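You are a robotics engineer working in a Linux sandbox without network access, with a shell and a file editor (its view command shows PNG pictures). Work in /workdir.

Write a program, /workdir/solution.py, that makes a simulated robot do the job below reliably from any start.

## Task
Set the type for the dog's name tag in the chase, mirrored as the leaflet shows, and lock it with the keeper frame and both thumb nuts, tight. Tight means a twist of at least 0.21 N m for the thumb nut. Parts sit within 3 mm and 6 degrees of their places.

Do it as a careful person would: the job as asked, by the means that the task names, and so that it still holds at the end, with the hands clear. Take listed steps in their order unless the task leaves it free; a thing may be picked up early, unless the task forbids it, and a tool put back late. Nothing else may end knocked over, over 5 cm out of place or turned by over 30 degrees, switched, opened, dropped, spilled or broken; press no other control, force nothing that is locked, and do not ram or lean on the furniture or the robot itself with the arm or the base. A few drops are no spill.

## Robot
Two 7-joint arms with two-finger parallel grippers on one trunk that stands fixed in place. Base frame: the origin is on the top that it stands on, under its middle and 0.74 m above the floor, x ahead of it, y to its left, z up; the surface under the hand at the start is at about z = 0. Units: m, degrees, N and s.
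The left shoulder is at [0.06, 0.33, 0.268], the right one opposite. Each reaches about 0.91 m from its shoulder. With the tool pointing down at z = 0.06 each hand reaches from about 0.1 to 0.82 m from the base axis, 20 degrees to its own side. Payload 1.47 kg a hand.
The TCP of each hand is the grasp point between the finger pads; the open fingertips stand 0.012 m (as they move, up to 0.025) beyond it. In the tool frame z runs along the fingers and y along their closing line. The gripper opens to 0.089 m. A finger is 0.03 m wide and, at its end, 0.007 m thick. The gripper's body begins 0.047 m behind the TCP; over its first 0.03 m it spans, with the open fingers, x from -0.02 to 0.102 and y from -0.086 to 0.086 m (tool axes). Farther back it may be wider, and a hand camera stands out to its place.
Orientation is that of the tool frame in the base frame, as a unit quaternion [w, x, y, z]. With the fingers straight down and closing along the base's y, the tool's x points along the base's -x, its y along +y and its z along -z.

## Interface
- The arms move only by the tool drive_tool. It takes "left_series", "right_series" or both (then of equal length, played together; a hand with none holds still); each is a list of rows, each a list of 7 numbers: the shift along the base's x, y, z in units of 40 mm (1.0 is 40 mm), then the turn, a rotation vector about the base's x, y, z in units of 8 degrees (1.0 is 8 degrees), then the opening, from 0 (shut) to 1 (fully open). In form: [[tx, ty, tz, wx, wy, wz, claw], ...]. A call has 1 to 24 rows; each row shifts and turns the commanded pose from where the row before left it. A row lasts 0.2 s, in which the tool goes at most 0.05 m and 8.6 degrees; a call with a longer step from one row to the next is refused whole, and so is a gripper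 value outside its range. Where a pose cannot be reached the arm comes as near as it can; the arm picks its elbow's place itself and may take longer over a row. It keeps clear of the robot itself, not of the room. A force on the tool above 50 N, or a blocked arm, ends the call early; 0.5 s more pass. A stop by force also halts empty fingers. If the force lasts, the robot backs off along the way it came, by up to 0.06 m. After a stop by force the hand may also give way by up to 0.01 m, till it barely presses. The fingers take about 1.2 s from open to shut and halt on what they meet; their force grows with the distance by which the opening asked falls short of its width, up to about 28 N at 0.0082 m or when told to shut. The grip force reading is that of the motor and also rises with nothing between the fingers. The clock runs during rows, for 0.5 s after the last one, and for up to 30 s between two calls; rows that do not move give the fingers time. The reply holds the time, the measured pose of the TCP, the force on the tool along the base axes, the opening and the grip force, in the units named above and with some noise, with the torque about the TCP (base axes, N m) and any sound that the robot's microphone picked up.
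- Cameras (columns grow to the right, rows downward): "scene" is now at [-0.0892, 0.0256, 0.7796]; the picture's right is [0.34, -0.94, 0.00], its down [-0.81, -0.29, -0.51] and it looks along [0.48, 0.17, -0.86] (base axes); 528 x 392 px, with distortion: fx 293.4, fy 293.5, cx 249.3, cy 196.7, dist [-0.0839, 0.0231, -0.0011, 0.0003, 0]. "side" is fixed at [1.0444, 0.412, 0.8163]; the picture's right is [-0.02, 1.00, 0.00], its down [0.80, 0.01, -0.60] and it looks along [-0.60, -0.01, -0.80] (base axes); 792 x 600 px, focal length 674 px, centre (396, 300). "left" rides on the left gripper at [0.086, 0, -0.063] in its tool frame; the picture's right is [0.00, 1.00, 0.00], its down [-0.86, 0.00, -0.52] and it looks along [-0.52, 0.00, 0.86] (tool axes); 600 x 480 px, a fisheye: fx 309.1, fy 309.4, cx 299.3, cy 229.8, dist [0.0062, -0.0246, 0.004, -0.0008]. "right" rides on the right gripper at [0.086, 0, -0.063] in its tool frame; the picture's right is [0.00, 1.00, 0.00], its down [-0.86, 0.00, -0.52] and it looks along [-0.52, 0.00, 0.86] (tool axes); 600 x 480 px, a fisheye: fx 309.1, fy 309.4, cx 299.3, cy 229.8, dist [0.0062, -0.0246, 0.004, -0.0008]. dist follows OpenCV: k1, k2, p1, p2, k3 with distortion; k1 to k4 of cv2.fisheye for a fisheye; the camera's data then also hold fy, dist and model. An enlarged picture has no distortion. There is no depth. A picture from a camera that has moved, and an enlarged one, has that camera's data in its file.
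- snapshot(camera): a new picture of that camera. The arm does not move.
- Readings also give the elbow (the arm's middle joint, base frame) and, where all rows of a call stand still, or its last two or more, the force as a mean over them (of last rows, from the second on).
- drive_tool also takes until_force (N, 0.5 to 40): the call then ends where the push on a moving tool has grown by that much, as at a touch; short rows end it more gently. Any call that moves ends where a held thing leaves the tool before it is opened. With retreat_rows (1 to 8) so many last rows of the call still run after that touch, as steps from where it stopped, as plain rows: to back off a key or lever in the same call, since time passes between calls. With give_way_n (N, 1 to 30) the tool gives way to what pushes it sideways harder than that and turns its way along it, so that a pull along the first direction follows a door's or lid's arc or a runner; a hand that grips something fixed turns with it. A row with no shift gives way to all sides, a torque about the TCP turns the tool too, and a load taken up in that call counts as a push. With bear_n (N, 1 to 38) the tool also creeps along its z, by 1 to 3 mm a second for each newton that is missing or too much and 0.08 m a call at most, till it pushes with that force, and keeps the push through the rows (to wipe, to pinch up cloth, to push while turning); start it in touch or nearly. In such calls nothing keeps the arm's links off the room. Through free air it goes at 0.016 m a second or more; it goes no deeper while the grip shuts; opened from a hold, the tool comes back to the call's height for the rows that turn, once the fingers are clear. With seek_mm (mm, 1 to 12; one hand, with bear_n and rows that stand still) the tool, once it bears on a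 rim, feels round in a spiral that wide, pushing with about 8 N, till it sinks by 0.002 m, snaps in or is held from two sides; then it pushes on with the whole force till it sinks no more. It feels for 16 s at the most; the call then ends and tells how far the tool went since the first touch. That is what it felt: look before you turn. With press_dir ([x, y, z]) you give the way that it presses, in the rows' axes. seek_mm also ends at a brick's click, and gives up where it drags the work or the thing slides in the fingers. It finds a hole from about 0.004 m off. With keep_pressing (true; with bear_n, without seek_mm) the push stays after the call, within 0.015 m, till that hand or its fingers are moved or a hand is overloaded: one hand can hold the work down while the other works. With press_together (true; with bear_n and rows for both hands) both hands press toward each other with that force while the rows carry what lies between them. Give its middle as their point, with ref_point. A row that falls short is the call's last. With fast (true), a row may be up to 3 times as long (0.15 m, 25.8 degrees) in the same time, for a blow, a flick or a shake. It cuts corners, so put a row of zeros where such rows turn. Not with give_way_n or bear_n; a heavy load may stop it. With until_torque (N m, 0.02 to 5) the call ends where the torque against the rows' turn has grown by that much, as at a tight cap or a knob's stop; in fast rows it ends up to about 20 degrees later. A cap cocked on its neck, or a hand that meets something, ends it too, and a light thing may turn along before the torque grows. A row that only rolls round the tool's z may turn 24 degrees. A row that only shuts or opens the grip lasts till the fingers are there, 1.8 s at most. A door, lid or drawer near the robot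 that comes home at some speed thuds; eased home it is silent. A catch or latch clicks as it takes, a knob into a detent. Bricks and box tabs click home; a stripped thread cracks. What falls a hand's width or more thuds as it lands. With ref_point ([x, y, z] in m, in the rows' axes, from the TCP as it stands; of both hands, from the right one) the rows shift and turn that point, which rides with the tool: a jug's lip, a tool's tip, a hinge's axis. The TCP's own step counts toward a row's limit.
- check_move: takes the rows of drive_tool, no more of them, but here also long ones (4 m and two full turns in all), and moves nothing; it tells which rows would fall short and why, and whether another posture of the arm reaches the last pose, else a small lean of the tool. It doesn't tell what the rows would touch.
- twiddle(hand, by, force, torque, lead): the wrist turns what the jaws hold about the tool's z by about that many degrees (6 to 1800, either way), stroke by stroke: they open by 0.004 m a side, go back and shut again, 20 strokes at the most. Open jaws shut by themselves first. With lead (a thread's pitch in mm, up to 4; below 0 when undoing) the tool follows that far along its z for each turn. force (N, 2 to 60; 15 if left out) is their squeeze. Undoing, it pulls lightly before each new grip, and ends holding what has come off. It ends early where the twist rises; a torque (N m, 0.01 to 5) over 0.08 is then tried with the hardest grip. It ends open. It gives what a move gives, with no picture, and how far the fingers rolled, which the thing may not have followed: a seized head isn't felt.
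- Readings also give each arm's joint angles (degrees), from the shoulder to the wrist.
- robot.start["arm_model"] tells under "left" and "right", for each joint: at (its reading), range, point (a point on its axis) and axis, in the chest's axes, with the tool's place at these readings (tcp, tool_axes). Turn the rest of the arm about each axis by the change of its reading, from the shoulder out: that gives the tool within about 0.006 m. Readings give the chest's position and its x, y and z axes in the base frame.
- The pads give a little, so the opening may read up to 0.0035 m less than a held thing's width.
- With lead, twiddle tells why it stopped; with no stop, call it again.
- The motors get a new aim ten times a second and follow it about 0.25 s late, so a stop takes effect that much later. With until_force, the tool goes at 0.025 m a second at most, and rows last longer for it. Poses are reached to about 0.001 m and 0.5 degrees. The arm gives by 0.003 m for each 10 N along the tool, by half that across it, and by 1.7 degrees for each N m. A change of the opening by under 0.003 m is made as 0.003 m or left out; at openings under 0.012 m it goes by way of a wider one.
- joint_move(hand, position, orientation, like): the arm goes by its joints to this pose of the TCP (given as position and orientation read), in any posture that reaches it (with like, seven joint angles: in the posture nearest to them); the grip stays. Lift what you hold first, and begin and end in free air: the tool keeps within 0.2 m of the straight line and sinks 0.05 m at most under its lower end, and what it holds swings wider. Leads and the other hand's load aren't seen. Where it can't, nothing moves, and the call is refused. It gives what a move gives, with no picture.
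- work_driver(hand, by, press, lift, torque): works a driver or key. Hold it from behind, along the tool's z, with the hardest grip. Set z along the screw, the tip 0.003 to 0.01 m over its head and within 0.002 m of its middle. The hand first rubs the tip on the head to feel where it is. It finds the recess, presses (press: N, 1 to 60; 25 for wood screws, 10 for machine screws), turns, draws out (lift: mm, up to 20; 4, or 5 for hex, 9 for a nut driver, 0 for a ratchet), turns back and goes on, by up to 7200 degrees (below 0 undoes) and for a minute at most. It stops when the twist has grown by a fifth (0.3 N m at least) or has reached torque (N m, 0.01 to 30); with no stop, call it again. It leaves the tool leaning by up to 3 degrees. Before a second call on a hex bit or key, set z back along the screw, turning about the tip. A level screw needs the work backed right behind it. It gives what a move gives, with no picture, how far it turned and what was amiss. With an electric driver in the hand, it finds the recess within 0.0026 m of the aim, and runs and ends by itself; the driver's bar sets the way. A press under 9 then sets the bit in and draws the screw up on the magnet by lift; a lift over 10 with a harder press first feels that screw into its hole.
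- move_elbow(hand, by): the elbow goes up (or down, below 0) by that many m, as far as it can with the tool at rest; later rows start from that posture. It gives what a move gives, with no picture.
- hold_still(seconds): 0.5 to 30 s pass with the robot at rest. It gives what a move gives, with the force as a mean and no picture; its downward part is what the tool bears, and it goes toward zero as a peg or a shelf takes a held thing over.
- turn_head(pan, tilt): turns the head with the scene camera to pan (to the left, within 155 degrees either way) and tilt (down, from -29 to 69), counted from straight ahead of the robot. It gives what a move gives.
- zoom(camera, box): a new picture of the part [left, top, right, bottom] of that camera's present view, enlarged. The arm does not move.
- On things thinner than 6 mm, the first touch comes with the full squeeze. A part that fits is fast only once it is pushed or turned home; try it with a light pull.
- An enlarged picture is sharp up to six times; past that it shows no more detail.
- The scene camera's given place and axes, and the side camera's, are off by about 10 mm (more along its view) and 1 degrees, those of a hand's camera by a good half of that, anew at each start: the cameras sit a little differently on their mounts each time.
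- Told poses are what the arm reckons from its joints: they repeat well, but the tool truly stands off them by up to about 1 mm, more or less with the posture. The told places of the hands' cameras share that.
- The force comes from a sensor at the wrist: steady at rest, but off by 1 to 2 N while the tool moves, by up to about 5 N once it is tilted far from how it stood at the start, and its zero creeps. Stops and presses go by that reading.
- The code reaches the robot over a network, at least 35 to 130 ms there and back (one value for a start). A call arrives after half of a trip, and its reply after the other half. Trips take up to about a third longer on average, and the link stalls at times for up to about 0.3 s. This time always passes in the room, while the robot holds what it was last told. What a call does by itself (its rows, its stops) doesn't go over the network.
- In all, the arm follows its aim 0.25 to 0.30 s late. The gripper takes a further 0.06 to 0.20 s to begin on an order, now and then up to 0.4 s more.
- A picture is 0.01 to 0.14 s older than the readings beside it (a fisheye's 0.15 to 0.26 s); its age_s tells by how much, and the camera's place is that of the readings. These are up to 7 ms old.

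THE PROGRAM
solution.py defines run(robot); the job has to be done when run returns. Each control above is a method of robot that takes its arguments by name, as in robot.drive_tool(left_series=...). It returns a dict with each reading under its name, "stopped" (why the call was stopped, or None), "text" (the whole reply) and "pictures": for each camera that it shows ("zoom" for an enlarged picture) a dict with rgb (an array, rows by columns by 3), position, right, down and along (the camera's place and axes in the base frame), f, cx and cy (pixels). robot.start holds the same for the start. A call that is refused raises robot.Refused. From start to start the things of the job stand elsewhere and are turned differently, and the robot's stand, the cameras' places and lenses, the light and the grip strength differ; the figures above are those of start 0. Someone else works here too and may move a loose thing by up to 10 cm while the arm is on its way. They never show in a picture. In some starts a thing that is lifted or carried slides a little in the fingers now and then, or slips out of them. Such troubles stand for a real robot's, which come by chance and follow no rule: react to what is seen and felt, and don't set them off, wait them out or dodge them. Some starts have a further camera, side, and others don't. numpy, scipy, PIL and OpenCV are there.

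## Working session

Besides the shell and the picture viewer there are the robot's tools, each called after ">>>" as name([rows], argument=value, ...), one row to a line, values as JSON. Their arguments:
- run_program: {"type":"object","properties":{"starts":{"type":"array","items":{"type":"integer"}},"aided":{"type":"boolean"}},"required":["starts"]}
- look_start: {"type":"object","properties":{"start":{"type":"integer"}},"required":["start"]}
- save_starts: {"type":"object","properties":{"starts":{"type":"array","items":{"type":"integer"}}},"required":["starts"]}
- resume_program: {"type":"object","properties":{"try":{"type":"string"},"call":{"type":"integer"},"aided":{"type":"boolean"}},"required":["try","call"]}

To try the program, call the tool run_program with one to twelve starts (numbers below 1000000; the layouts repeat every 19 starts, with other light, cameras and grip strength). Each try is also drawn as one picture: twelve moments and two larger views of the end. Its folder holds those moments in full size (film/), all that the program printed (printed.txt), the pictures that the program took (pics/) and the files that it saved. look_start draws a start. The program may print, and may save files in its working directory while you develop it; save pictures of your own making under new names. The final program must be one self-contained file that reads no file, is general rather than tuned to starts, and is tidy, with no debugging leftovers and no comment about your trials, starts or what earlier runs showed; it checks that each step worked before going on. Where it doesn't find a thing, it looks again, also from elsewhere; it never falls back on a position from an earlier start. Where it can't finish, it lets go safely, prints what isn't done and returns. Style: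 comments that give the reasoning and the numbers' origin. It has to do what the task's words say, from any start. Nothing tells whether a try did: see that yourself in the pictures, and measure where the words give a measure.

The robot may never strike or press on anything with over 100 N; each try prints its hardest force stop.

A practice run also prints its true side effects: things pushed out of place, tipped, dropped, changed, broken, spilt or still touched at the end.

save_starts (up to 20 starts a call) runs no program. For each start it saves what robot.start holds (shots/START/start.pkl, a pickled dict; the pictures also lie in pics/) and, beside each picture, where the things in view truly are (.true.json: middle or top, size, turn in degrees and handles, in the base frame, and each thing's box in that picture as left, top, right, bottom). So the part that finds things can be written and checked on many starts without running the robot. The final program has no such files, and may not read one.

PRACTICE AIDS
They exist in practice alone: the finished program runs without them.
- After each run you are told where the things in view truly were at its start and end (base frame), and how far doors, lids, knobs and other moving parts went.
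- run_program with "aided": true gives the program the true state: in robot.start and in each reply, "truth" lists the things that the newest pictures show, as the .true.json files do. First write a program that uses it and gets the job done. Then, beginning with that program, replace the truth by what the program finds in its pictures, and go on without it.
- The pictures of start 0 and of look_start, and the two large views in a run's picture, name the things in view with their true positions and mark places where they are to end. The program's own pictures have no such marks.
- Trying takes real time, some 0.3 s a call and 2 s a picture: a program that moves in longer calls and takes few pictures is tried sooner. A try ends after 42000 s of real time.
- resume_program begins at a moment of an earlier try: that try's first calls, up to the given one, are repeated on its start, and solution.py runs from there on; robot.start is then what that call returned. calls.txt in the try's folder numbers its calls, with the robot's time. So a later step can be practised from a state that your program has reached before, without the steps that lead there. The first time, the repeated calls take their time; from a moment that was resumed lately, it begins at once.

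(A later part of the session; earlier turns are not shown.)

```bash
cd /workdir && cat src/d_plan.py src/e_bench.py
```

```text
# ---------------------------------------------------------------- keeping clear

FINGER_HALF = 15.6
RISE = 62.0        # a load lifted this far passes 14 mm over the set type, the tallest part
TRAVEL_FLOOR = 54.0


class Solid:
    """The convex hull of some points."""

    def __init__(self, points):
        self.planes = np.unique(ConvexHull(points).equations.round(5), axis=0)

    def distance(self, points):
        return (points @ self.planes[:, :3].T + self.planes[:, 3]).max(1)

    def entry(self, eye, rays, margin=0.0):
        """After how many of its lengths each ray from the eye enters; infinite if never."""
        normals = self.planes[:, :3].T
        slope = rays @ normals + 1e-9
        cut = (margin - eye @ normals - self.planes[:, 3]) / slope
        enters, leaves = np.where(slope < 0, cut, 0).max(-1), np.where(slope > 0, cut, np.inf).min(-1)
        return np.where(enters < leaves, enters, np.inf)

    def hides(self, eye, points):
        return self.entry(eye, points - eye, 1.0) < 1


def box(pose, half_x, half_y, low, high):
    return Solid(apply(pose, grid([-half_x, half_x], [-half_y, half_y], [low, high])))


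def post(x, y, radius, low, high, lean=0.0):
    rings = [circle(radius * 1.02, z, 16, dx)[:, :3] for z, dx in ((low, 0), (high, lean))]
    return Solid(np.vstack(rings) + [x, y, 0])


def easel(leaflet, margin):
    half = 210 + margin
    outline = (-margin, 0), (134 - margin, 265 + margin), (193 + margin, 265 + margin), (193 + margin, 0)
    return Solid(apply(leaflet, [(x, y, z) for x in (-half, half) for y, z in outline]))


def part_solid(part):
    if part.name == 'nut':
        return Solid(apply(part.pose, np.vstack([circle(14.3, z, 16)[:, :3] for z in (0, NUT_HEIGHT)])))
    return Solid(corners_of(part.name, part.pose))


# The head's mast as the hand cameras show it: foot, neck, plate, flange and leaning pole.
MAST = [post(0, 0, 48, 0, 45), post(0, 0, 36, 0, 100), box(shift(), 70, 26, 88, 118),
        post(-82, 0, 31, 88, 126), post(0, 0, 16, 118, 720, lean=-160)]


def balls(points, radius):
    return np.c_[points, np.full(len(points), radius)]


# Gripper body, camera with its bracket, and the wrist behind them, in the tool frame.
HAND_BALLS = np.vstack([
    balls(grid([0], [-24, 0, 24], [-80, -110]), 38), balls(grid([0], [0], [-140, -170, -200, -230, -260]), 46),
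    balls(grid([88], [0], [-65]), 25), balls(grid([72], [0], [-88]), 12), balls(grid([55], [0], [-108]), 12)])


def finger_balls(opening):
    """Both fingers with their links, in the tool frame."""
    y, tip = opening / 2, tip_reach(opening)
    one = np.vstack([
        balls(grid(np.linspace(-12.1, 12.1, 5), [y + 3.5], tip - np.array([3.5, 10, 20, 32])), 3.5),
        balls(grid([-5, 5], [y + 8], tip - np.array([12, 22, 32])), 4.5),
        balls(grid([-6, 6], [y + 14], [tip - 48]), 11), balls(grid([0], [y / 2 + 48], [tip - 72]), 17)])
    return np.vstack([one, one * [1, -1, 1, 1]])


def finger_solids(tool, opening):
    ways = np.vstack([np.eye(3), -np.eye(3)])[:, None]
    return [Solid(apply(tool, (one[:, :3] + one[:, 3:] * ways).reshape(-1, 3)))
            for one in np.split(finger_balls(opening), 2)]


def load_balls(name, pose):
    """Points along a part's edges."""
    x, y, z = size_of(name)
    return balls(apply(pose, grid(np.linspace(-x / 2, x / 2, int(x / 15) + 2), [-y / 2, 0, y / 2], [0, z])), 0)


def carried(pose, spheres):
    return np.c_[apply(pose, spheres[:, :3]), spheres[:, 3]]


def arm_balls(points, axes):
    """Upper arm and forearm for the joint places that Kinematics.forward gives. The upper
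    arm's housing stands 120 mm off toward the robot's middle, the elbow's 130 mm away."""
    shoulder, elbow, wrist = points[0], points[3], points[4]
    inward = -np.sign(shoulder[1]) * axes[1]
    bend = wrist + axes[4] * ((elbow - wrist) @ axes[4])
    return balls(np.vstack([
        np.linspace(shoulder, elbow, 6), np.linspace(bend, wrist, 7), wrist + np.outer([-50, 50], inward),
        np.linspace(shoulder, (shoulder + points[2]) / 2, 4) + 68 * inward,
        np.linspace(elbow, 0.7 * bend + 0.3 * wrist, 3) - 78 * inward]), 53)


def gap_to(solids, spheres):
    return min([(s.distance(spheres[:, :3]) - spheres[:, 3]).min() for s in solids], default=np.inf)


def gap_between(a, b):
    return (np.linalg.norm(a[:, None, :3] - b[None, :, :3], axis=2) - a[:, 3:] - b[:, 3]).min()


def approach(tool, rise=RISE):
    """The way to a pose: from a hover along the tool's axis, the last 10 mm straight down."""
    above = shift(z=10) @ tool
    return above @ shift(z=(rise - 10) / tool[2, 2]), above, tool


class Room:
    """The tall things that the arms have to keep clear of, and the ways round them."""

    def __init__(self, hands):
        self.furniture, self.parked, self.other_arm = [], {}, {}
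        self.bases = [post(*hand.kinematics.shoulder[:2], radius, 0, high)
                      for hand in hands for radius, high in ((64, 14), (48, 300))]
        for hand in hands:
            # Parked high and close in, an arm hides little from the head's camera.
            x, y, _ = hand.kinematics.shoulder
            self.parked[hand] = hand.kinematics.solve(level(x, y, 0, -20 * np.sign(y)) @ shift(270, 0, 600) @ DOWN)
        for hand, other in zip(hands, hands[::-1]):
            tool, points, axes = other.kinematics.forward(self.parked[other])
            self.other_arm[hand] = np.vstack([arm_balls(points, axes), carried(tool, HAND_BALLS),
                                              carried(tool, finger_balls(FULL_OPENING))])

    def furnish(self, chase, leaflet, margin):
        """The easel, with a margin for how well it is known, and the walls: the chase is
        screwed down 555 mm from the one behind it and 815 mm from the one on its left."""
        self.furniture = [easel(leaflet, margin), box(chase @ shift(y=545 + 500), 2000, 500, -800, 2000),
                          box(chase @ shift(x=-805 - 500), 500, 2000, -800, 2000)]

    def gap(self, hand, joints, extra, floor=-np.inf):
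        """The least gap of an arm in a posture to anything tall; extra holds the balls of
        the fingers and the load, which like the hand must stay above floor."""
        tool, points, axes = hand.kinematics.forward(joints)
        grip, arm = carried(tool, np.vstack([HAND_BALLS, extra])), arm_balls(points, axes)
        whole = np.vstack([grip, arm])
        return min(gap_to(self.bases, grip), gap_between(grip, arm[:6]), gap_to(MAST + self.furniture, whole),
                   gap_between(whole, self.other_arm[hand]), (grip[:, 2] - grip[:, 3]).min() - floor)

    def access(self, hand, tool, fingers, load, solids, rise=RISE):
        """What it costs to take the fingers and their load to a pose and back among some
        low solids; infinite if it can't be done. Tight gaps and a stretched arm cost."""
        hover, above, _ = approach(tool, rise)
        grip = np.vstack([HAND_BALLS, fingers])
        way = [tool, *np.linspace(above, hover, 6)]
        low = gap_to(solids, np.vstack([carried(pose, grip) for pose in way]))
        if tool[2, 2] > -0.99:  # a leaning hand takes its load sideways too
            low = min(low, gap_to(solids, np.vstack([carried(pose, load) for pose in way[1:]])))
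        on_table = carried(tool, HAND_BALLS)
        if low < 1.2 or (on_table[:, 2] - on_table[:, 3]).min() < 8:
            return np.inf
        ends = [hand.kinematics.solve(pose) for pose in (tool, hover)]
        if ends[0] is None or ends[1] is None or abs(ends[0][6] - ends[1][6]) > 90:
            return np.inf
        tall = min(self.gap(hand, q, np.vstack([fingers, load])) for q in np.linspace(*ends, 4))
        if tall < 6:
            return np.inf
        return (3 * max(8 - low, 0) + 1.5 * max(25 - tall, 0) + max(55 - ends[0][3], 0)
                + max(abs(ends[0][6]) - 155, 0))

    def route(self, hand, goal, extra):
        """Postures that lead to goal by straight joint moves, or None."""
        start = hand.joints

        def gap(joints):
            return self.gap(hand, joints, extra, TRAVEL_FLOOR)

        def free(a, b):
            # Keep 12 mm, or what the ends themselves have.
            need = min(12, gap(a) - 1.5, gap(b) - 1.5)
            count = int(np.abs((b - a) * [2, 2, 2, 2, 1, 1, 0.5]).max() / 5) + 3
            return all(gap(q) >= need for q in np.linspace(a, b, count)[1:-1])

        def length(*path):
            return np.abs(np.diff(path, axis=0) * [1, 1, 1, 1, 0.5, 0.5, 0.3]).sum()

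        if free(start, goal):
            return [goal]
        vias = []
        x, y, _ = hand.kinematics.shoulder
        for radius, z in product((200, 270, 350, 450, 560), (130, 220, 330, 450)):
            upright = hand.kinematics.solve(level(x + radius, y, z) @ DOWN)
            if upright is not None:
                for first, last in product((start[0], (start[0] + goal[0]) / 2, goal[0], self.parked[hand][0]),
                                           (start[6], (start[6] + goal[6]) / 2, goal[6])):
                    vias.append(np.r_[first, upright[1:6], last])
        vias = sorted((q for q in vias if gap(q) > 15), key=lambda q: length(start, q, goal))
        near_start, near_goal = [], []
        for via in vias:
            leaves, arrives = free(start, via), free(via, goal)
            if leaves and arrives:
                return [via, goal]
            near_start += [via] * leaves
            near_goal += [via] * arrives
        for a, b in sorted(product(near_start, near_goal), key=lambda ab: length(start, *ab, goal))[:80]:
            if free(a, b):
                return [a, b, goal]
        return None


def hops(kinematics, start, goal):
    """Split a joint move so that each piece stays well within what joint_move allows
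    (200 mm off the straight line, 50 mm under its lower end)."""
    path = np.array([kinematics.forward(q)[0][:3, 3] for q in np.linspace(start, goal, 9)])
    off_line = np.linalg.norm(path - np.linspace(path[0], path[-1], 9), axis=1).max()
    if off_line < 130 and path[:, 2].min() > min(path[0, 2], path[-1, 2]) - 30:
        return [goal]
    middle = (start + goal) / 2
    return hops(kinematics, start, middle) + hops(kinematics, middle, goal)


# ---------------------------------------------------------------- grasps

class Grasp:
    """A way to hold a part. heading: where the camera is, in the part's frame. lean: about
    the closing line, above 0 with the camera up. offset: of the fingers along the heading."""

    def __init__(self, name, heading, lean=0.0, offset=0.0):
        self.name, self.key = name, (heading, lean, offset)
        if name in GLYPHS:
            # The fingertips stay 4 mm over the foot, and so over the chase.
            self.width, low = (BODY_DEPTH if heading % 180 == 0 else WIDTH[name] - 0.4), FOOT_HEIGHT + 4
        else:
            self.width, low = (NUT_WIDTH, 3.0) if name == 'nut' else (KEEPER_WIDTH, 2.0)
        self.opening = self.width + 11  # leaves a few mm a side, also beside a block's foot
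        tip = tip_reach(self.width)
        tool = (turn(z=heading) @ shift(offset) @ DOWN @ turn(y=lean)
                @ shift(np.clip(lean / 4, -8, 8), 0, 6 - tip))
        lowest = (carried(tool, finger_balls(self.width))[:, 2] - 3.5).min()
        self.tool = shift(z=low - lowest) @ tool  # in the part's frame
        self.fingers = np.vstack([finger_balls(self.width), finger_balls(self.opening)])
        self.load = load_balls(name, inverse(self.tool))
        self.cost = abs(lean) * 0.5 + abs(offset) * 0.3


def symmetries(name):
    """The turns that leave a part looking the same."""
    return {'nut': range(0, 360, 20), 'keeper': (0, 180), 'bone': (0, 180)}.get(name, (0,))


def fetching_grasps(name):
    """Every grasp that will do for moving a part to a handier spot."""
    leans = 0, 15, -15, 25, -25, 35, -33, 45
    if name in GLYPHS:
        return [Grasp(name, *key) for key in product((0, 90, 180, 270), leans, (0, -7, 7))]
    if name == 'nut':
        return [Grasp(name, 0, *key) for key in product(leans, (0, -7, 7))]
    return [Grasp(name, 0, *key) for key in product((0, 15, -15, 25, 35), (0, -25, -50, -75, 25, 50, 75))]


def setting_grasps(name):
    """Upright grasps with which a part can go into its place. The fingers are wider than
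    a block and sink into its sides, so they must not overhang the block set before it:
    they end 1.5 mm short of that face and overhang the free side instead."""
    if name in ROW[1:]:
        offset = FINGER_HALF + 1.5 - WIDTH[name] / 2
        return [Grasp(name, 0, 0, offset), Grasp(name, 180, 0, -offset)]
    return [Grasp(name, 0)]


# ---------------------------------------------------------------- the bench

def square(centre, half):
    return grid([-half, 0, half], [-half, 0, half], [0, BLOCK_HEIGHT]) + [*centre, 0]


TILES = grid(range(-60, 1000, 240), range(-720, 721, 240), [0])[:, :2]  # all that the arms reach
TILE_HALF = 145  # neighbouring tiles overlap by more than a block's size
SURE = 0.87  # a glyph seen from afar or half hidden can match a wrong one by up to 0.86


class Head:
    """The scene camera. Its pan axis stands 160 mm behind the mast's foot."""

    def __init__(self, robot):
        self.robot, self.aim, self.whole = robot, None, None

    @staticmethod
    def aim_for(spot):
        """Pan and tilt, in coarse steps so that one turn serves several tiles. The robot
        may stand with its back to a wall, so the head turns by 35 degrees at most."""
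        x, y = spot[0] + 160, spot[1]
        return 35 * int(np.clip(round(np.degrees(np.arctan2(y, x)) / 35), -1, 1)), 69 if np.hypot(x, y) < 550 else 50

    def face(self, spot):
        if self.aim != self.aim_for(spot):
            self.aim = self.aim_for(spot)
            self.robot.turn_head(pan=self.aim[0], tilt=self.aim[1])
            self.whole = View(self.robot.snapshot(camera='scene')['pictures']['scene'])
        return self.whole

    def look(self, points):
        return View(self.robot.zoom(camera='scene', box=self.whole.box_round(points, 2))['pictures']['zoom'])


def merged(parts):
    """Drop each sighting that an earlier one in the list already accounts for. There
    are two nuts; their sightings are one if no farther apart than the head may be off."""
    kept = []
    for part in parts:
        same = 45 if part.name == 'nut' else np.inf
        if all(apart(part.pose, old.pose) > (same if old.name == part.name else 18) for old in kept):
            kept.append(part)
    return kept


class Bench:
    """What is known of the table: the chase, the loose parts and those in their places."""

    def __init__(self, robot, hands, room):
        self.hands, self.room, self.head = hands, room, Head(robot)
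        self.chase, self.leaflet, self.head_error = None, None, np.eye(4)
        self.loose, self.seated, self.overviews, self.rest = [], [], [], []

    def named(self, name):
        return [part for part in self.loose if part.name == name]

    def placed(self):
        return [Part(part.name, self.chase @ part.pose) for part in self.seated]

    def solids(self, but=None):
        """The low things that fingers might meet: the chase, its screw tabs and the parts."""
        fixed = [box(self.chase, HALF_LENGTH, 35, -CHASE_HEIGHT, 0), box(self.chase, 130, 12, -CHASE_HEIGHT, -14)]
        return fixed + self.rest + [part_solid(part) for part in self.loose + self.placed() if part is not but]

    def is_bare(self, name, pose):
        """Whether a part put there would have plain table all round it."""
        x, y, _ = size_of(name)
        points = apply(pose, grid(np.linspace(-x / 2 - 25, x / 2 + 25, int(x / 10) + 6), np.linspace(-y / 2 - 25, y / 2 + 25, 9), [0]))
        return (gap_to(self.solids(), balls(points + [0, 0, 3], 0)) > 0
                and any(share_in(view, view.masks['table'], points) > 0.98 for view in self.overviews))

    def look(self, hand, points=None, load=None):
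        """A hand's picture that knows what stands in its way."""
        view = hand.look(points)
        view.screens = finger_solids(hand.pose, hand.opening) + ([part_solid(load)] if load else [])
        return view

    def tiles(self, camera, spots, half):
        """Enlarged pictures of those squares in which a camera sees some table."""
        if camera is not self.head:
            whole = camera.look()
            self.overviews.append(whole)
        for spot in spots:
            whole = self.head.face(spot) if camera is self.head else whole
            points = grid(np.linspace(-half, half, 9), np.linspace(-half, half, 9), [0]) + [*spot, 0]
            if share_in(whole, whole.masks['table'], points) > 0.15:
                yield camera.look(square(spot, half)), spot

    def find_fixtures(self):
        """The chase and the leaflet's easel behind it, by the head."""
        spots = sorted(TILES, key=lambda spot: np.hypot(spot[0] - 400, spot[1]))
        found = (find_chase(view, spot, 250) for view, spot in self.tiles(self.head, spots, 250))
        self.chase = next((pose for pose in found if pose is not None), None)
        if self.chase is None:
            raise Trouble('the chase was not found')
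        # The leaflet faces whoever works at the chase's front.
        guess = self.chase @ shift(0, 200, -CHASE_HEIGHT)
        found = (find_leaflet([self.head.face(apply(self.chase, [0, y, 0]))], guess, 400, 45) for y in (200, 500, -300))
        self.leaflet = next((pose for pose in found if pose is not None), None)
        if self.leaflet is None:
            raise Trouble('the leaflet was not found, so the arms cannot keep clear of it')
        self.room.furnish(self.chase, self.leaflet, 45)

    def fix_chase(self, hand):
        """Find the chase from a hand above it. The head is off by up to 40 mm, and by much
        the same all over the table, so this also corrects what the head sees."""
        rough, found = self.chase, find_chase(hand.look(), self.chase[:2, 3], 200)
        if found is None:
            raise Trouble('the hand does not see the chase')
        self.chase = found
        self.chase = self.measure_chase([self.chase_view(hand)], reaches=(6, 4, 2, 1, 0.6))
        self.head_error = shift(*(rough - self.chase)[:2, 3])
        self.leaflet = inverse(self.head_error) @ self.leaflet
        self.room.furnish(self.chase, self.leaflet, 28)

    def fix_leaflet(self):
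        """Parts may lie close by the easel, so it is fitted to the hands' overviews."""
        found = find_leaflet(self.overviews, self.leaflet, 30, 3)
        if found is not None:
            self.leaflet = found
            self.room.furnish(self.chase, self.leaflet, 10)

    def believable(self, view, part):
        """False for the leaflet's drawings, the screws in the arms' feet and all on the chase."""
        x, y, _ = apply(inverse(self.chase), part.pose[:3, 3])
        spot = part.pose[None, :3, 3]
        return not (abs(x) < 130 and abs(y) < 35 or gap_to(self.room.bases, balls(spot, 6)) < 0
                    or easel(self.leaflet, 0).hides(view.pose[:3, 3], spot)[0])

    def sightings(self, camera, near):
        """Yields what a camera finds, tile by tile, beginning near a pose if one is given."""
        order = Head.aim_for if near is None else lambda spot: np.hypot(*(spot - near[:2, 3]))
        for view, spot in self.tiles(camera, sorted(TILES, key=order), TILE_HALF):
            whole = self.head.whole if camera is self.head else self.overviews[-1]
            parts = scan(view, spot, TILE_HALF) + list(find_keeper(whole, spot, 260))
            if camera is self.head:
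                parts = [Part(p.name, inverse(self.head_error) @ p.pose, p.score - 0.05) for p in parts]
            yield [part for part in parts if self.believable(view, part)]

    def look_round(self, hand, part):
        """From a hover, find a part and its neighbours afresh: any may have been moved.
        Gives the close picture of the part."""
        view, spot = self.look(hand), part.pose[:2, 3]
        found = [p for p in (*scan(view, spot, 140), *find_keeper(view, spot, 260)) if self.believable(view, p)]
        found.sort(key=lambda p: -p.score)
        self.loose.remove(part)
        self.loose = merged([p for p in found if p.score > SURE] + self.loose + found)
        same = sorted((p for p in self.named(part.name) if p in found), key=lambda p: apart(p.pose, part.pose))
        if not same:
            raise Trouble(f'the {part.name} is not where it was seen')
        self.loose[self.loose.index(same[0])] = part
        turns = [same[0].pose @ turn(z=angle) for angle in symmetries(part.name)]
        pose = min(turns, key=lambda p: abs(wrap(yaw_of(p) - yaw_of(part.pose))))
        if part.name == 'keeper':
            pose, share = refine('keeper', pose, [view], [3, 3, 3, 0, 0, 2], [3, 1.5, 0.7])
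        else:
            view = self.look(hand, corners_of(part.name, pose, 4))
            pose, share = pinpoint(part.name, pose, view, 2.5)
        part.pose = pose
        if share < 0.5:
            raise Trouble(f'the {part.name} is not seen clearly')
        return view

    def note_rest(self):
        """The keeper's rest, two bars and a spine, is an obstacle that stays behind."""
        for keeper in self.named('keeper'):
            self.rest = [box(keeper.pose @ shift(x), half_x, half_y, -REST_HEIGHT, 0)
                         for x, half_x, half_y in ((-82, 8, 34), (82, 8, 34), (0, 82, 10))]

    def chase_view(self, hand, load=None):
        view = self.look(hand, load=load)
        view.screens += [part_solid(part) for part in self.loose + self.placed()]
        return view

    def measure_chase(self, views, along=0.0, reaches=(2.5, 1.2, 0.6)):
        """The chase as a hand sees it from where it is, truest at x = along. The arm's
        reckoning is off by up to 1 mm, differently in each posture, so this is done anew for
        each part. The fit may tilt, as the camera's own tilt is known to 0.3 degrees only."""
        pose, share = refine('chase', self.chase, views, [5, 5, 0.7, 0.3, 0.3, 2], reaches)
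        if share < 0.6:
            raise Trouble('the chase is not seen clearly')
        return level(*apply(pose, [along, 0, 0]), yaw_of(pose)) @ shift(-along)
```

```bash
cd /workdir && cat src/e_fallen.py; cat dev/dbg.py dev/r5.py dev/res.py dev/util.py
```

```text
# ---------------------------------------------------------------- fallen parts
# A part that slips out of the fingers may end on any face, on the chase or leaning on
# something. Its pose is found by comparing its outline with three pictures taken round it.

def pieces_of(name):
    """A part as convex solids in its own frame."""
    x, y, z = size_of(name)
    if name in GLYPHS:
        return [box(shift(), x / 2, y / 2, 0, 10), box(shift(), x / 2, BODY_DEPTH / 2, 0, BODY_HEIGHT + 0.5)]
    if name == 'nut':
        return [post(0, 0, 13.6, BOSS_HEIGHT, z), post(0, 0, 7, 0, BOSS_HEIGHT)]
    return [box(shift(), x / 2, y / 2, 0, z)]


def centre_of(name):
    return shift(z=size_of(name)[2] / 2)


class Clues:
    """What one picture says about a fallen part along the rays to some points: 1 where it has
    the part's colour, -1 where it has not, and little where a known thing would look the same."""

    def __init__(self, name, view, points, solids, alike):
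        self.name, self.eye = name, view.pose[:3, 3]
        self.rays = points - self.eye
        colour = view.masks[{'nut': 'grey', 'keeper': 'blue'}.get(name, 'brass')]
        size = int(1.35 * max(size_of(name)) * view.scale(points.mean(0)))
        wide = cv2.morphologyEx(colour, cv2.MORPH_OPEN, np.ones((size, size)), borderValue=0)  # floor, wall, paper
        pixels = view.project(points)
        own, dark, wide = (view.sample(pixels.reshape(-1, SAMPLES, 2), mask).ravel()
                           for mask in (colour, view.masks['dark'], cv2.dilate(wide, np.ones((7, 7)))))
        telling = (self.first(alike, 2.5) == np.inf) & (wide < 0.5)
        self.plain = (own * np.where(telling, 1, 0.1) - (1 - own)) * view.shows(pixels)
        self.dark = (np.clip(2 * dark + own, 0, 2) - 1) * view.shows(pixels) * np.where(telling, 1, 0.1)
        self.free = self.first(solids + view.screens, -0.5)

    def first(self, solids, margin):
        return np.min([np.full(len(self.rays), np.inf), *(s.entry(self.eye, self.rays, margin) for s in solids)], 0)

    def agreement(self, poses, pieces):
        """For each pose, the sum of the clues that the part would cover, and their number.
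        A block's top and a nut's bore are dark; the keeper's window tells nothing."""
        eye, rays = (self.eye - poses[:, None, :3, 3]) @ poses[:, :3, :3], self.rays @ poses[:, :3, :3]
        depth = np.min([piece.entry(eye, rays) for piece in pieces], 0)
        covered = depth < self.free
        x, y, z = np.moveaxis(eye + np.where(covered, depth, 0)[..., None] * rays, 2, 0)
        if self.name in GLYPHS:
            clues = np.where(z > BODY_HEIGHT, self.dark, self.plain)
        elif self.name == 'nut':
            clues = np.where(np.hypot(x, y) < 3.3, 3 * self.dark, self.plain)
        else:
            clues = np.where((np.abs(x) < 68) & (np.abs(y) < 11), 0, self.plain)
        return (clues * covered).sum(1), (np.abs(clues) * covered).sum(1)


SAMPLES = 48  # rays a side


def suspects(name, views, spot, half, solids, alike):
    """Places within half of a spot, likeliest first, where all pictures show the part's colour."""
    ticks, heights = np.linspace(-half, half, 2 * SAMPLES), np.arange(6, 60, 7)
    points = grid(ticks + spot[0], ticks + spot[1], heights)
    points = points.reshape(len(ticks), len(ticks), -1, 3).transpose(2, 0, 1, 3).reshape(-1, 3)
    clues = [Clues(name, view, points, solids, alike) for view in views]
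    votes = np.array([np.where(c.free < 1, 0, np.maximum(c.plain, np.minimum(c.dark, 0))) for c in clues])
    votes = np.where(votes.min(0) > -0.5, votes.mean(0), -0.3).reshape(len(heights), len(ticks), -1)
    spread = max(size_of(name)) / 5
    votes = gaussian_filter(votes, [0.7, *[spread / (ticks[1] - ticks[0])] * 2])
    for _ in range(3):
        best = votes.argmax()
        if votes.flat[best] < (-0.2 if name == 'keeper' else 0):
            return
        yield points[best]
        votes[np.linalg.norm((points - points[best])[:, :2], axis=1).reshape(votes.shape) < 6 * spread] = -1


def locate(name, views, spot, solids, alike):
    """The pose near a spot that agrees best with the pictures, and how well (1 at most).
    The best of 1200 random turns are each improved by ever smaller random steps."""
    reach, pieces, rng = 0.5 * np.linalg.norm(size_of(name)) + 10, pieces_of(name), np.random.default_rng(0)
    ticks, corners = np.linspace(-reach, reach, SAMPLES), corners_of(name, inverse(centre_of(name)), -2)
    clues = []
    for view in views:
        across = np.linalg.svd((spot - view.pose[:3, 3])[None])[2][1:]
        clues.append(Clues(name, view, spot + grid(ticks, ticks, [0])[:, :2] @ across, solids, alike))

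    def rate(middles):
        poses = middles @ inverse(centre_of(name))
        value, count = sum(np.hstack([c.agreement(chunk, pieces) for chunk in np.split(poses, len(poses) // 20)])
                           for c in clues)
        sunk = np.maximum(-(middles[:, 2, :3] @ corners.T + middles[:, 2, 3:]).min(1) - 1, 0)
        return value - 20 * sunk, count

    def steps(count, move, spin):
        step = np.tile(np.eye(4), (count, 1, 1))
        sizes = rng.normal(size=(count, 6)) * (rng.random((count, 6)) < 0.6)
        step[:, :3, 3] = sizes[:, :3] * move
        step[:, :3, :3] = Rotation.from_rotvec(sizes[:, 3:] * spin, degrees=True).as_matrix()
        step[0] = np.eye(4)
        return step

    middles = np.tile(shift(*spot), (1200, 1, 1))
    middles[:, :3, :3] = Rotation.random(1200, random_state=0).as_matrix()
    middles = middles[np.argsort(-rate(middles)[0])]
    for keep, size in ((24, 1), (24, 1), (16, 0.8), (16, 0.6), (12, 0.5), (12, 0.4), (8, 0.3), (6, 0.3), (6, 0.2),
                       (4, 0.2), (4, 0.15), (4, 0.1), (2, 0.1), (2, 0.1), (2, 0.06), (2, 0.06)):
        trials = middles[:keep, None] @ steps(keep * 40, reach / 7 * size, 12 * size).reshape(keep, 40, 4, 4)
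        trials[:, 0] = middles[:keep]
        values = rate(trials.reshape(-1, 4, 4))[0].reshape(keep, 40)
        middles = trials[np.arange(keep), values.argmax(1)][np.argsort(-values.max(1))]
    value, count = rate(np.tile(middles[0], (20, 1, 1)))
    return middles[0] @ inverse(centre_of(name)), value[0] / max(count[0], 200)


# ---- development helpers (never in the final file)
import pickle, time
np.set_printoptions(suppress=True, precision=2, linewidth=200)
LOG = []
def keep(n, v, extra=None):
    d = {k: x for k, x in v.__dict__.items() if k not in ('masks', 'screens')}
    d['rgb'] = cv2.imencode('.jpg', v.rgb.astype(np.uint8), [cv2.IMWRITE_JPEG_QUALITY, 96, cv2.IMWRITE_JPEG_SAMPLING_FACTOR, cv2.IMWRITE_JPEG_SAMPLING_FACTOR_444])[1]
    d['planes'] = [s.planes for s in v.screens]
    LOG.append((n, d, extra))
def dump():
    pickle.dump(LOG, open('log.pkl', 'wb'))
def P(T):
    return '(%.1f %.1f %.1f %.1f)' % (*T[:3, 3], yaw_of(T))
def say(*a): print(*a)
def snap(job): pass
import traceback, sys, io
def run(robot):
    global say
    t=time.time(); out=open('say.txt','w'); now=[0]; calls=[0]
    def say(*a): print('[%d %.0fs L%d]'%(calls[0],now[0],len(LOG)),*a,file=out,flush=True)
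    class Spy:
        Refused=robot.Refused; start=robot.start
        def __getattr__(s,k):
            def f(**kw):
                calls[0]+=1; r=getattr(robot,k)(**kw); now[0]=r.get('time_s',now[0])
                for key in r:
                    if 'sound' in key or 'heard' in key: say('  SOUND',k,key,r[key])
                if r.get('stopped') and 'as much as was asked' not in r['stopped'] and 'amount asked' not in r['stopped']: say('  STOP',k,r['stopped'][:150])
                return r
            return f
    _look=Bench.look
    def look(self,hand,points=None,load=None):
        v=_look(self,hand,points,load); keep(sys._getframe(1).f_code.co_name+'/'+sys._getframe(2).f_code.co_name,v,hand.pose); return v
    Bench.look=look
    _init=Trouble.__init__
    global snap
    def snap(job): say('  loose',[(p.name,P(p.pose),round(p.score,2)) for p in job.bench.loose])
    def init(s,*a): _init(s,*a); say('  TROUBLE',*a)
    Trouble.__init__=init
    try:
        j=Job(Spy()); j.get_ready(); say('chase',P(j.bench.chase),P(j.bench.leaflet),[(inverse(CAMERA_MOUNT)@h.mount)[:3,3] for h in j.hands])
        j.survey(); say(P(j.bench.leaflet),[(p.name,P(p.pose),round(p.score,2)) for p in j.bench.loose])
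        for name,place in STEPS: j.install(name,place)
        j.park(); print('DONE',j.undone)
    except Exception: traceback.print_exc(file=sys.stdout,limit=-3)
    finally: dump(); print('real',round(time.time()-t))

def resumed(robot, side, mount):
    h=Hand.__new__(Hand); h.robot,h.side=robot,side; h.opening_asked=0; h.read(robot.start)
    h.lens=View(robot.snapshot(camera=side)['pictures'][side]); h.mount=np.array(mount); return h
M3L=[[-0.004703, -0.853617, -0.520912, 91.462075], [0.99995, -0.008585, 0.005041, 2.010012], [-0.008775, -0.520863, 0.853615, -58.258802], [0.0, 0.0, 0.0, 1.0]]
import pickle,glob,json,sys
from sol import *
np.set_printoptions(suppress=True,precision=2,linewidth=160)
def mk(d):
    v=View.__new__(View); v.__dict__.update(d); v.rgb=v.rgb.astype(np.float32); return v
def save(im,n='v'): cv2.imwrite(f'/workdir/dev/{n}.png',np.clip(im,0,255).astype(np.uint8)[...,::-1])
def tile(ims,cols):
    H=max(i.shape[0] for i in ims);W=max(i.shape[1] for i in ims)
    ims=[np.pad(i,((0,H-i.shape[0]),(0,W-i.shape[1]),(0,0))) for i in ims]
    while len(ims)%cols: ims.append(ims[0]*0)
    return np.vstack([np.hstack(ims[k:k+cols]) for k in range(0,len(ims),cols)])
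def truth(s):
    T={}
    for f in glob.glob(f'/workdir/shots/{s%19}/pics/*.true.json'):
        for t in json.load(open(f))['things']: T[(t['name'],tuple(t['centre']))]=t
    out=[]
    for t in T.values():
        n=t['name'].replace(' block','').replace('letter ','').replace('thumb ','').replace(' frame','')
        out.append((n.upper() if len(n)==1 else n,level(t['centre'][0]*1000,t['centre'][1]*1000,t['foot_top_z'][0]*1000,t['yaw'])))
    return out
def start(s): return pickle.load(open(f'/workdir/shots/{s}/start.pkl','rb'))
def mk(d):
    v=View.__new__(View); v.__dict__.update(d); v.screens=[]
    if v.rgb.ndim<3: v.rgb=cv2.imdecode(v.rgb,1)
    for p in d.get('planes',[]): s=Solid.__new__(Solid); s.planes=p; v.screens.append(s)
    v.rgb=v.rgb.astype(np.float32); return v
def log(name): return pickle.load(open(glob.glob(f'/workdir/runs/{name}/log.pkl')[-1],'rb'))
def P(T): return '(%.1f %.1f %.1f %.1f)' % (*T[:3, 3], yaw_of(T))
def overlay(v,pose,model,col=(255,0,0),k=1,im=None):
    im=cv2.resize(v.rgb,None,fx=k,fy=k,interpolation=cv2.INTER_CUBIC) if im is None else im
    for p in v.project(apply(pose,model[:,:3])): cv2.circle(im,tuple(int(x) for x in ((p+.5)*k-.5)*16),16,col,-1,cv2.LINE_AA,4)
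    return im
```

```bash
cd /workdir && cat src/f_task.py
```

```text
# ---------------------------------------------------------------- the job

class Move:
    """One carry: which hand takes a part how, in which of its equal-looking poses, and
    where to. final tells the part's place from a spot on the way. Once the part is gripped,
    held is its pose in the tool frame."""

    def __init__(self, cost, hand, grasp, source, goal, final):
        self.cost, self.hand, self.grasp, self.name = cost, hand, grasp, grasp.name
        self.source, self.goal, self.final = source, goal, final
        self.held = None

    @property
    def pose(self):
        return self.hand.pose @ self.held

    @property
    def load(self):
        return load_balls(self.name, self.held)

    @property
    def is_gripped(self):
        return self.held is not None and self.hand.opening > self.grasp.width - 4

    def tool(self, pose):
        return pose @ inverse(self.held)


def pick_rise(name):
    return 130 if name == 'keeper' else RISE  # the long keeper has to fit into the picture


class Planner:
    """Chooses hand and grasp. A part that no upright grasp takes straight to its place
    (too far, too near the mast, hemmed in) is first moved to a free spot."""

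    def __init__(self, bench):
        self.bench, self.room, self.hands = bench, bench.room, bench.hands
        self.barred = []  # tool poses that the robot turned down

    def cheapest(self, hand, grasp, poses, solids, rise=RISE):
        best = np.inf, None
        for pose in poses:
            tool = pose @ grasp.tool
            if any(who is hand and is_near(tool, bad, 8, 8) for who, bad in self.barred):
                continue
            cost = self.room.access(hand, tool, grasp.fingers, grasp.load, solids, rise)
            # A grasp that the hand is lined up for already is kept.
            cost += 8 * (not is_near(hand.pose, tool, 160, 12))
            best = min(best, (cost, pose), key=lambda option: option[0])
        return best

    def takes(self, name, pose, grasps, solids):
        """(cost, hand, grasp, pose) of each way to pick a part up, cheapest first."""
        poses, options = [pose @ turn(z=angle) for angle in symmetries(name)], []
        for hand, grasp in product(self.hands, grasps):
            cost, source = self.cheapest(hand, grasp, poses, solids, pick_rise(name))
            if cost < np.inf:
                options.append((cost + grasp.cost, hand, grasp, source))
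        return sorted(options, key=lambda option: option[0])

    def direct(self, name, pose, place, solids):
        goals = [self.bench.chase @ place @ turn(z=angle) for angle in symmetries(name)]
        moves = []
        for cost, hand, grasp, source in self.takes(name, pose, setting_grasps(name), solids):
            more, goal = self.cheapest(hand, grasp, goals, solids)
            if more < np.inf:
                moves.append(Move(cost + more, hand, grasp, source, goal, True))
        return min(moves, key=lambda move: move.cost, default=None)

    def free_spot(self, name, hand, grasp, place, solids):
        """A pose on bare table that this grasp can reach and a setting grasp can leave."""
        chase = self.bench.chase
        spots = sorted(apply(chase, grid(range(-330, 331, 55), range(-220, 221, 55), [0])),
                       key=lambda spot: np.linalg.norm(spot - chase[:3, 3]))
        best = np.inf, None
        for x, y, _ in spots:
            for yaw in range(0, 360, 30):
                pose = level(x, y, 0, yaw_of(chase) + yaw)
                cost = self.cheapest(hand, grasp, [pose], solids)[0] if self.bench.is_bare(name, pose) else np.inf
                onward = self.direct(name, pose, place, solids) if cost < min(best[0], 40) else None
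                if onward and cost + onward.cost < best[0]:
                    best = cost + onward.cost, pose
            if best[0] < 70:
                break
        return best[1]

    def plan(self, part, place):
        solids = self.bench.solids(but=part)
        move = self.direct(part.name, part.pose, place, solids)
        if move and move.cost < 90:
            return move
        for cost, hand, grasp, source in self.takes(part.name, part.pose, fetching_grasps(part.name), solids)[:8]:
            if move and cost > move.cost - 50:
                break
            goal = self.free_spot(part.name, hand, grasp, place, solids)
            if goal is not None:
                return Move(cost, hand, grasp, source, goal, False)
        if move is None:
            self.bench.loose.remove(part)  # it may have been misread, so it is looked for anew
            raise Trouble(f'no hand can take the {part.name} where it is')
        return move


class Job:
    def __init__(self, robot):
        self.robot = robot
        self.hands = [Hand(robot, side) for side in ('left', 'right')]
        self.room = Room(self.hands)
        self.bench = Bench(robot, self.hands, self.room)
        self.planner = Planner(self.bench)
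        self.move = None  # the carry under way
        self.undone = []

    # ------------------------------------------------------------ getting about

    def swing_to(self, hand, goal, load=np.zeros((0, 4))):
        """To a posture, round all that is tall; the other arm is parked first."""
        for other in self.hands:
            if other is not hand and not self.is_parked(other):
                self.swing_to_alone(other, self.room.parked[other], np.zeros((0, 4)))
        self.swing_to_alone(hand, goal, load)

    def swing_to_alone(self, hand, goal, load):
        path = self.room.route(hand, goal, np.vstack([finger_balls(hand.opening), load]))
        if path is None:
            raise Trouble('there is no free way')
        for via in path:
            for hop in hops(hand.kinematics, hand.joints, via):
                hand.swing(hop)
                if hand.stopped:
                    raise Trouble(hand.stopped)

    def is_parked(self, hand):
        return np.abs(hand.joints - self.room.parked[hand]).max() < 8

    def travel(self, hand, pose, load=np.zeros((0, 4))):
        if is_near(hand.pose, pose, 40, 20):
            if not hand.move(pose):
                raise Trouble(hand.stopped)
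            return
        goal = hand.kinematics.solve(pose)
        if goal is None:
            raise Trouble('a pose is out of reach')
        self.swing_to(hand, goal, load)
        hand.rest()

    def get_ready(self):
        """Park the arms, calibrate their cameras and find the chase."""
        for hand in self.hands:
            # Straight up first: the hands may start beside the easel, which is 265 high.
            if hand.pose[2, 3] < 340:
                hand.move(shift(z=340 - hand.pose[2, 3]) @ hand.pose)
        for hand in self.hands:
            hand.swing(self.room.parked[hand])
            hand.rest()
        for hand in self.hands:
            if hand.calibrate() < 0.8 and hand.calibrate() < 0.6:
                raise Trouble('a hand camera does not show the fingers')
            hand.grip(FULL_OPENING)
        self.bench.find_fixtures()
        fingers, options = finger_balls(FULL_OPENING), []
        for hand, heading in product(self.hands, (90, -90, 45, -45, 135, -135, 0, 180)):
            tool = self.bench.chase @ turn(z=heading) @ shift(-20, 0, 130) @ DOWN
            options.append((self.room.access(hand, tool, fingers, fingers, []) + heading % 90, hand, tool))
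        _, hand, tool = min(options, key=lambda option: option[0])
        self.travel(hand, tool)
        self.bench.fix_chase(hand)

    def cameras(self):
        """Yields one camera after another, each from a place of its own: the parked hands
        look back at the robot's feet; with joint 6 raised they look out over the table."""
        for change in ((0, 0), (0, -35), None, (25, -20), (-15, -20), (45, 0)):
            if change is None:
                self.swing_to(self.hands[-1], self.room.parked[self.hands[-1]])
                yield self.bench.head
                continue
            for hand in self.hands:
                goal = self.room.parked[hand] + [change[0], 0, 0, 0, 0, change[1], 0]
                if self.room.gap(hand, goal, finger_balls(FULL_OPENING)) > 12:
                    self.swing_to(hand, goal)
                    hand.grip(FULL_OPENING)
                    yield hand

    def search(self, wanted, near=None, least=1):
        """Look over the table, with at least so many cameras, until the wanted names are known."""
        bench, known, found = self.bench, self.bench.loose, []

        def complete():
            bench.loose = merged(known + sorted(found, key=lambda part: -part.score))
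            sure = [part.name for part in bench.loose if part.score > SURE]
            return all(sure.count(name) >= wanted.count(name) for name in wanted)

        for count, camera in enumerate(self.cameras(), 1):
            for parts in bench.sightings(camera, near):
                found += parts
                if near is not None and complete():
                    return
            if complete() and count >= least:
                return

    def survey(self):
        self.search([name for name, _ in STEPS], least=4)
        self.bench.fix_leaflet()
        self.bench.note_rest()

    # ------------------------------------------------------------ taking and carrying

    def line_up(self, part, place):
        """Hover over a part in the grasp that suits where it really is."""
        view, looked_with = None, None
        for _ in range(6):
            move = self.planner.plan(part, place)
            hand, way = move.hand, approach(move.source @ move.grasp.tool, pick_rise(part.name))
            if hand is looked_with and is_near(hand.pose, way[0], 25, 15):
                if hand.can_move(*way):
                    return move, view
                self.planner.barred.append((hand, way[-1]))
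                continue
            hand.grip(move.grasp.opening)
            try:
                self.travel(hand, way[0])
            except self.robot.Refused:
                self.planner.barred.append((hand, way[-1]))
                continue
            view, looked_with = self.bench.look_round(hand, part), hand
        raise Trouble(f'no grasp of the {part.name} holds up to a closer look')

    def close_look(self, hand, name, pose, margin=4):
        return self.bench.look(hand, None if name == 'keeper' else corners_of(name, pose, margin))

    def pick(self, part, move, first_view):
        """Take a part from its hover and lift it."""
        hand, grasp, name = move.hand, move.grasp, move.name
        hand.grip(grasp.opening)
        way = approach(move.source @ grasp.tool, pick_rise(name))
        if not hand.move(*way, until_force=5):
            self.planner.barred.append((hand, way[-1]))
            raise Trouble(f'the fingers met something on their way to the {name}')
        # Two views from different heights tell how high a small part is by the arm's reckoning.
        spin, view = 2 * (name != 'nut'), self.close_look(hand, name, move.source)
        views = [view] if name == 'keeper' else [first_view, view]
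        pose, _ = refine(name, move.source, views, [2, 2, 2, 0, 0, spin], [1.6, 0.8, 0.5])
        pose, share = refine(name, pose, [view], [1, 1, 0, 0, 0, spin], [0.8, 0.5])
        say('  at grasp', P(move.source), P(pose), round(share, 2))
        if share < 0.6:
            raise Trouble(f'the {name} is not between the fingers')
        hand.move(pose @ grasp.tool, speed=20)
        hand.grip(0)
        pose, share = refit(name, pose, self.close_look(hand, name, pose))
        say('  gripped', hand.opening, P(grasp.tool @ inverse(hand.pose) @ pose), round(share, 2))
        if abs(hand.opening - grasp.width + 1.5) > 3.5 or share < 0.5:
            raise Trouble(f'the {name} was not gripped squarely')
        move.held = inverse(hand.pose) @ pose
        self.bench.loose.remove(part)
        hover, above, _ = approach(hand.pose, pick_rise(name))
        if not hand.move(above, hover, speed=80):
            raise Trouble(hand.stopped)
        self.check_hold(move)

    def check_hold(self, move):
        """Follow the part if it has slid in the fingers. True if it has not."""
        hand, name, pose = move.hand, move.name, move.pose
        if not move.is_gripped:
            raise Trouble(f'the {name} slipped out of the fingers')
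        view = self.close_look(hand, name, pose, 8)
        seen, share = refit(name, pose, view)
        if share > 0.65 and is_near(seen, pose, 0.6, 1):
            return True
        say('  hold?', hand.opening, P(inverse(pose) @ seen), round(share, 2))
        seen, share = track(name, hand.pose, move.held, view)
        say('  tracked', np.r_[step_between(move.held, inverse(hand.pose) @ seen)], round(share, 2))
        if share < 0.55:
            raise Trouble(f'the {name} has slid far in the fingers')
        move.held = inverse(hand.pose) @ seen
        return False

    def put_down(self, move, goal):
        """Stand the part on the table, by touch."""
        hand = move.hand
        self.travel(hand, approach(move.tool(goal))[0], move.load)
        self.check_hold(move)
        hover, above, tool = approach(move.tool(goal))
        if hand.move(hover, above, until_force=4):
            hand.move(shift(z=-4) @ tool, speed=10, until_force=3)
        say('  down', bool(hand.stopped), P(move.pose))
        if move.pose[2, 3] > goal[2, 3] + 4:
            raise Trouble(f'something lies where the {move.name} was to stand')
        self.bench.loose.append(Part(move.name, goal))
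        self.release(move)

    def release(self, move, rise=RISE):
        hand, move.held = move.hand, None
        hand.grip(move.grasp.opening)
        hover, above, _ = approach(hand.pose, rise)
        hand.move(above, hover)

    # ------------------------------------------------------------ setting

    def look_at_place(self, move, place, aside, low):
        """Bring the part beside its place, first to a hover and then down to a height of
        low, and measure the chase from both. Gives the chase's pose."""
        hand, bench, chase, views = move.hand, self.bench, self.bench.chase, []
        self.travel(hand, move.tool(chase @ shift(*aside, RISE) @ place), move.load)
        for height in (RISE, low):
            if views and not hand.move(*[move.tool(chase @ shift(*aside, z) @ place) for z in (RISE, low)], until_force=4):
                raise Trouble(f'the {move.name} met something above its place')
            self.check_hold(move)
            views.append(bench.chase_view(hand, Part(move.name, move.pose)))
            chase = bench.measure_chase(views, place[0, 3])
            say('  chase', P(chase))
        return chase

    def lower_into(self, move, chase, place, start, depth, force):
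        """Lower the part from a height above its place till it touches, and try again a
        little aside if that is more than depth too high: the arm sticks by up to 0.5 mm."""
        hand = move.hand
        for i, (dx, dy) in enumerate([(0, 0), (0, 0), (0, 0.9), (0, -0.9), (-0.9, 0), (0.9, 0)]):
            while not hand.move(move.tool(chase @ shift(dx, dy, start) @ place), until_force=5) or not self.check_hold(move):
                if hand.stopped:
                    raise Trouble(f'the {move.name} met something above its place')
            give = {'give_way_n': 2} if i else {}
            hand.move(move.tool(chase @ shift(dx, dy, -depth) @ place), speed=12, until_force=force, **give)
            self.check_hold(move)
            miss = inverse(chase @ place) @ move.pose
            say('  in', bool(hand.stopped), P(miss), hand.force)
            if abs(miss[2, 3]) < depth and miss[2, 2] > np.cos(np.radians(1.5)):
                return
            hand.move(shift(z=start - miss[2, 3]) @ hand.pose, speed=30)
        raise Trouble(f'the {move.name} does not go into its place')

    def set_block(self, move, place):
        """Each block goes into the free part of the slot and is slid up to its neighbour."""
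        hand, name = move.hand, move.name
        aside = 1.5 if name == ROW[-1] else 3.0
        chase = self.look_at_place(move, place, (3, 0), SLOT_DEPTH + 4)
        self.lower_into(move, chase, shift(aside) @ place, SLOT_DEPTH + 4, 2.5, 7)
        if name != ROW[-1]:
            hand.move(shift(*(chase[:3, :3] @ [-aside - 2, 0, 0.4])) @ hand.pose, speed=6, until_force=5)
            say('  slid', bool(hand.stopped), P(inverse(place) @ inverse(chase) @ move.pose))
        self.release(move)
        seen, share = pinpoint(name, chase @ place, self.close_look(hand, name, chase @ place), 3)
        say('  set', P(inverse(chase @ place) @ seen), round(share, 2))
        if share < 0.6 or not is_near(seen, chase @ place, 3, 4):
            raise Trouble(f'the {name} does not sit in its place')

    def set_keeper(self, move, place):
        """The keeper would hide the chase, so that is measured from beside it."""
        hand, start = move.hand, BLOCK_HEIGHT - SLOT_DEPTH + 6
        chase = self.look_at_place(move, place, (0, 45), start)
        self.lower_into(move, chase, shift(-0.3) @ place, start, 2.5, 5)
        self.release(move, 100)
        seen, share = refine('keeper', chase @ place, [self.bench.look(hand)], [1, 1, 1, 0, 0, 1], [1.5, 0.8, 0.5])
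        say('  set', P(inverse(chase @ place) @ seen), round(share, 2))
        if share < 0.55 or not is_near(seen, chase @ place, 2.5, 2):
            raise Trouble('the keeper does not lie flat on the chase')

    def find_stud(self, move, place):
        """The stud's foot, from two pictures taken 40 mm apart with the nut in the hand."""
        hand, views = move.hand, []
        stud = self.bench.chase @ shift(place[0, 3])
        over = move.tool(self.bench.chase @ shift(z=36) @ place)
        self.travel(hand, shift(z=RISE - 36) @ over, move.load)
        for side in (-20, 20):
            hand.move(over @ shift(y=side))
            views.append(self.bench.look(hand, apply(stud, grid([-11, 11], [-11, 11], [6, STUD_HEIGHT + 2]))))
            stud, share = pinpoint('stud', stud, views[-1], 5)
            say('  stud', P(stud), round(share, 2))
        stud, share = refine('stud', stud, views, [2, 2, 3, 0, 0, 0], [1.2, 0.6, 0.3])
        say('  stud', P(stud), round(share, 2))
        if share < 0.6:
            raise Trouble('the stud is not seen clearly')
        return stud

    def set_nut(self, move, place):
        """The nut's bore slips 6.5 mm over the stud's tip before the thread takes."""
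        stud = self.find_stud(move, place)
        on_tip = shift(z=STUD_HEIGHT - 6.5) @ turn(z=yaw_of(place))
        self.lower_into(move, stud, on_tip, 11, 3, 4)
        move.held = None
        move.hand.roll(STROKE - move.hand.wound, 65, PITCH * (STROKE - move.hand.wound) / 360, give_way_n=2)
        if not self.screw_down(move.hand, move.grasp, stud):
            self.undone.append('a thumb nut is on its stud but not tight')

    def screw_down(self, hand, grasp, stud):
        """Run the nut down, six turns, and tighten it. True if it is tight on the keeper.
        Fingers that slip round the nut have given it all the twist they can; so twists are
        tried from high to low until the wrist feels one."""
        nut = hand.pose @ inverse(grasp.tool)

        def stroke(angle, spin, twist, **options):
            """Grip afresh and turn. The call starts with free fingers, which makes the twist
            that ends it a true one. They open by 2.5 mm a side only, to pass the end block."""
            nonlocal nut
            hand.grip(NUT_WIDTH + 5)
            if hand.wound + angle > STROKE + 10:
                hand.roll(-STROKE - hand.wound)
            nut = self.find_on_stud(hand, level(*nut[:3, 3], yaw_of(hand.pose)), stud)
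            hand.move(nut @ grasp.tool, speed=20)
            hand.opening_asked = 0
            hand.roll(angle, spin, PITCH * angle / 360, until_torque=twist, **options)
            say('  stroke', P(inverse(stud) @ nut), twist, bool(hand.stopped), round(hand.wound), hand.torque)
            return bool(hand.stopped)

        tight = any(stroke(2 * STROKE, 65, 0.12, give_way_n=2) and any(stroke(60, 20, twist) for twist in TWISTS)
                    for _ in range(14))
        hand.grip(NUT_WIDTH + 5)
        nut = self.find_on_stud(hand, nut, stud)
        say('  tight', tight, P(inverse(stud) @ nut))
        hand.move(shift(z=RISE) @ hand.pose)
        return tight and nut[2, 3] - stud[2, 3] < KEEPER_HEIGHT + 2.5

    def find_on_stud(self, hand, nut, stud):
        """The nut's pose, seen from between the open fingers."""
        for reach in (2.5, 4):
            view = self.close_look(hand, 'nut', nut, reach + 2)
            seen, share = refine('nut', nut, [view], [2, 2, 2, 0, 0, 0], [reach, 1.4, 0.8, 0.5])
            if share > 0.5 and apart(seen, stud) < 4:
                return seen
        raise Trouble('the nut is not on its stud')

    # ------------------------------------------------------------ the whole

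    def recover(self):
        """After a trouble: put down what is still held, or else open and draw back."""
        move = self.move
        if move is None:
            return
        say('  recover', move.hand.opening, P(move.hand.pose))
        snap(self)
        if move.is_gripped:
            hand = move.hand
            hand.move(shift(z=max(CHASE_HEIGHT + 35 - move.pose[2, 3], 0)) @ hand.pose, speed=40)
            self.put_down(move, move.source)
        elif move.hand.pose[2, 3] < 110:
            self.release(move)
        self.move = None

    def install(self, name, place):
        bench, near = self.bench, self.bench.chase
        for _ in range(8):
            try:
                self.recover()
                if not bench.named(name):
                    self.search([name], near)
                if not bench.named(name):
                    say('  NOT FOUND')
                    break
                part = min(bench.named(name), key=lambda p: apart(p.pose, bench.chase @ place))
                near = part.pose
                self.move, view = move, _ = self.line_up(part, place)
                say(name, move.hand.side, move.grasp.key, round(move.cost), move.final)
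                self.pick(part, move, view)
                if move.final:
                    setter = {'keeper': self.set_keeper, 'nut': self.set_nut}.get(name, self.set_block)
                    setter(move, inverse(bench.chase) @ move.goal)
                    bench.seated.append(Part(name, place))
                else:
                    self.put_down(move, move.goal)
                self.move = None
                if move.final:
                    return
            except (Trouble, self.robot.Refused) as trouble:
                print(f'{name}: {trouble}')
        raise Trouble(f'the {name} could not be put in its place')

    def park(self):
        for hand in self.hands:
            self.swing_to(hand, self.room.parked[hand])


STROKE = 135  # of joint 7 either way; beyond it the arm would move its elbow
TWISTS = 0.4, 0.3, 0.25, 0.23  # N m, all above the 0.21 asked for
STEPS = [*((name, place_in_row(name)) for name in ROW), ('keeper', shift()),
         ('nut', shift(-STUD_X, 0, KEEPER_HEIGHT)), ('nut', shift(STUD_X, 0, KEEPER_HEIGHT))]
```

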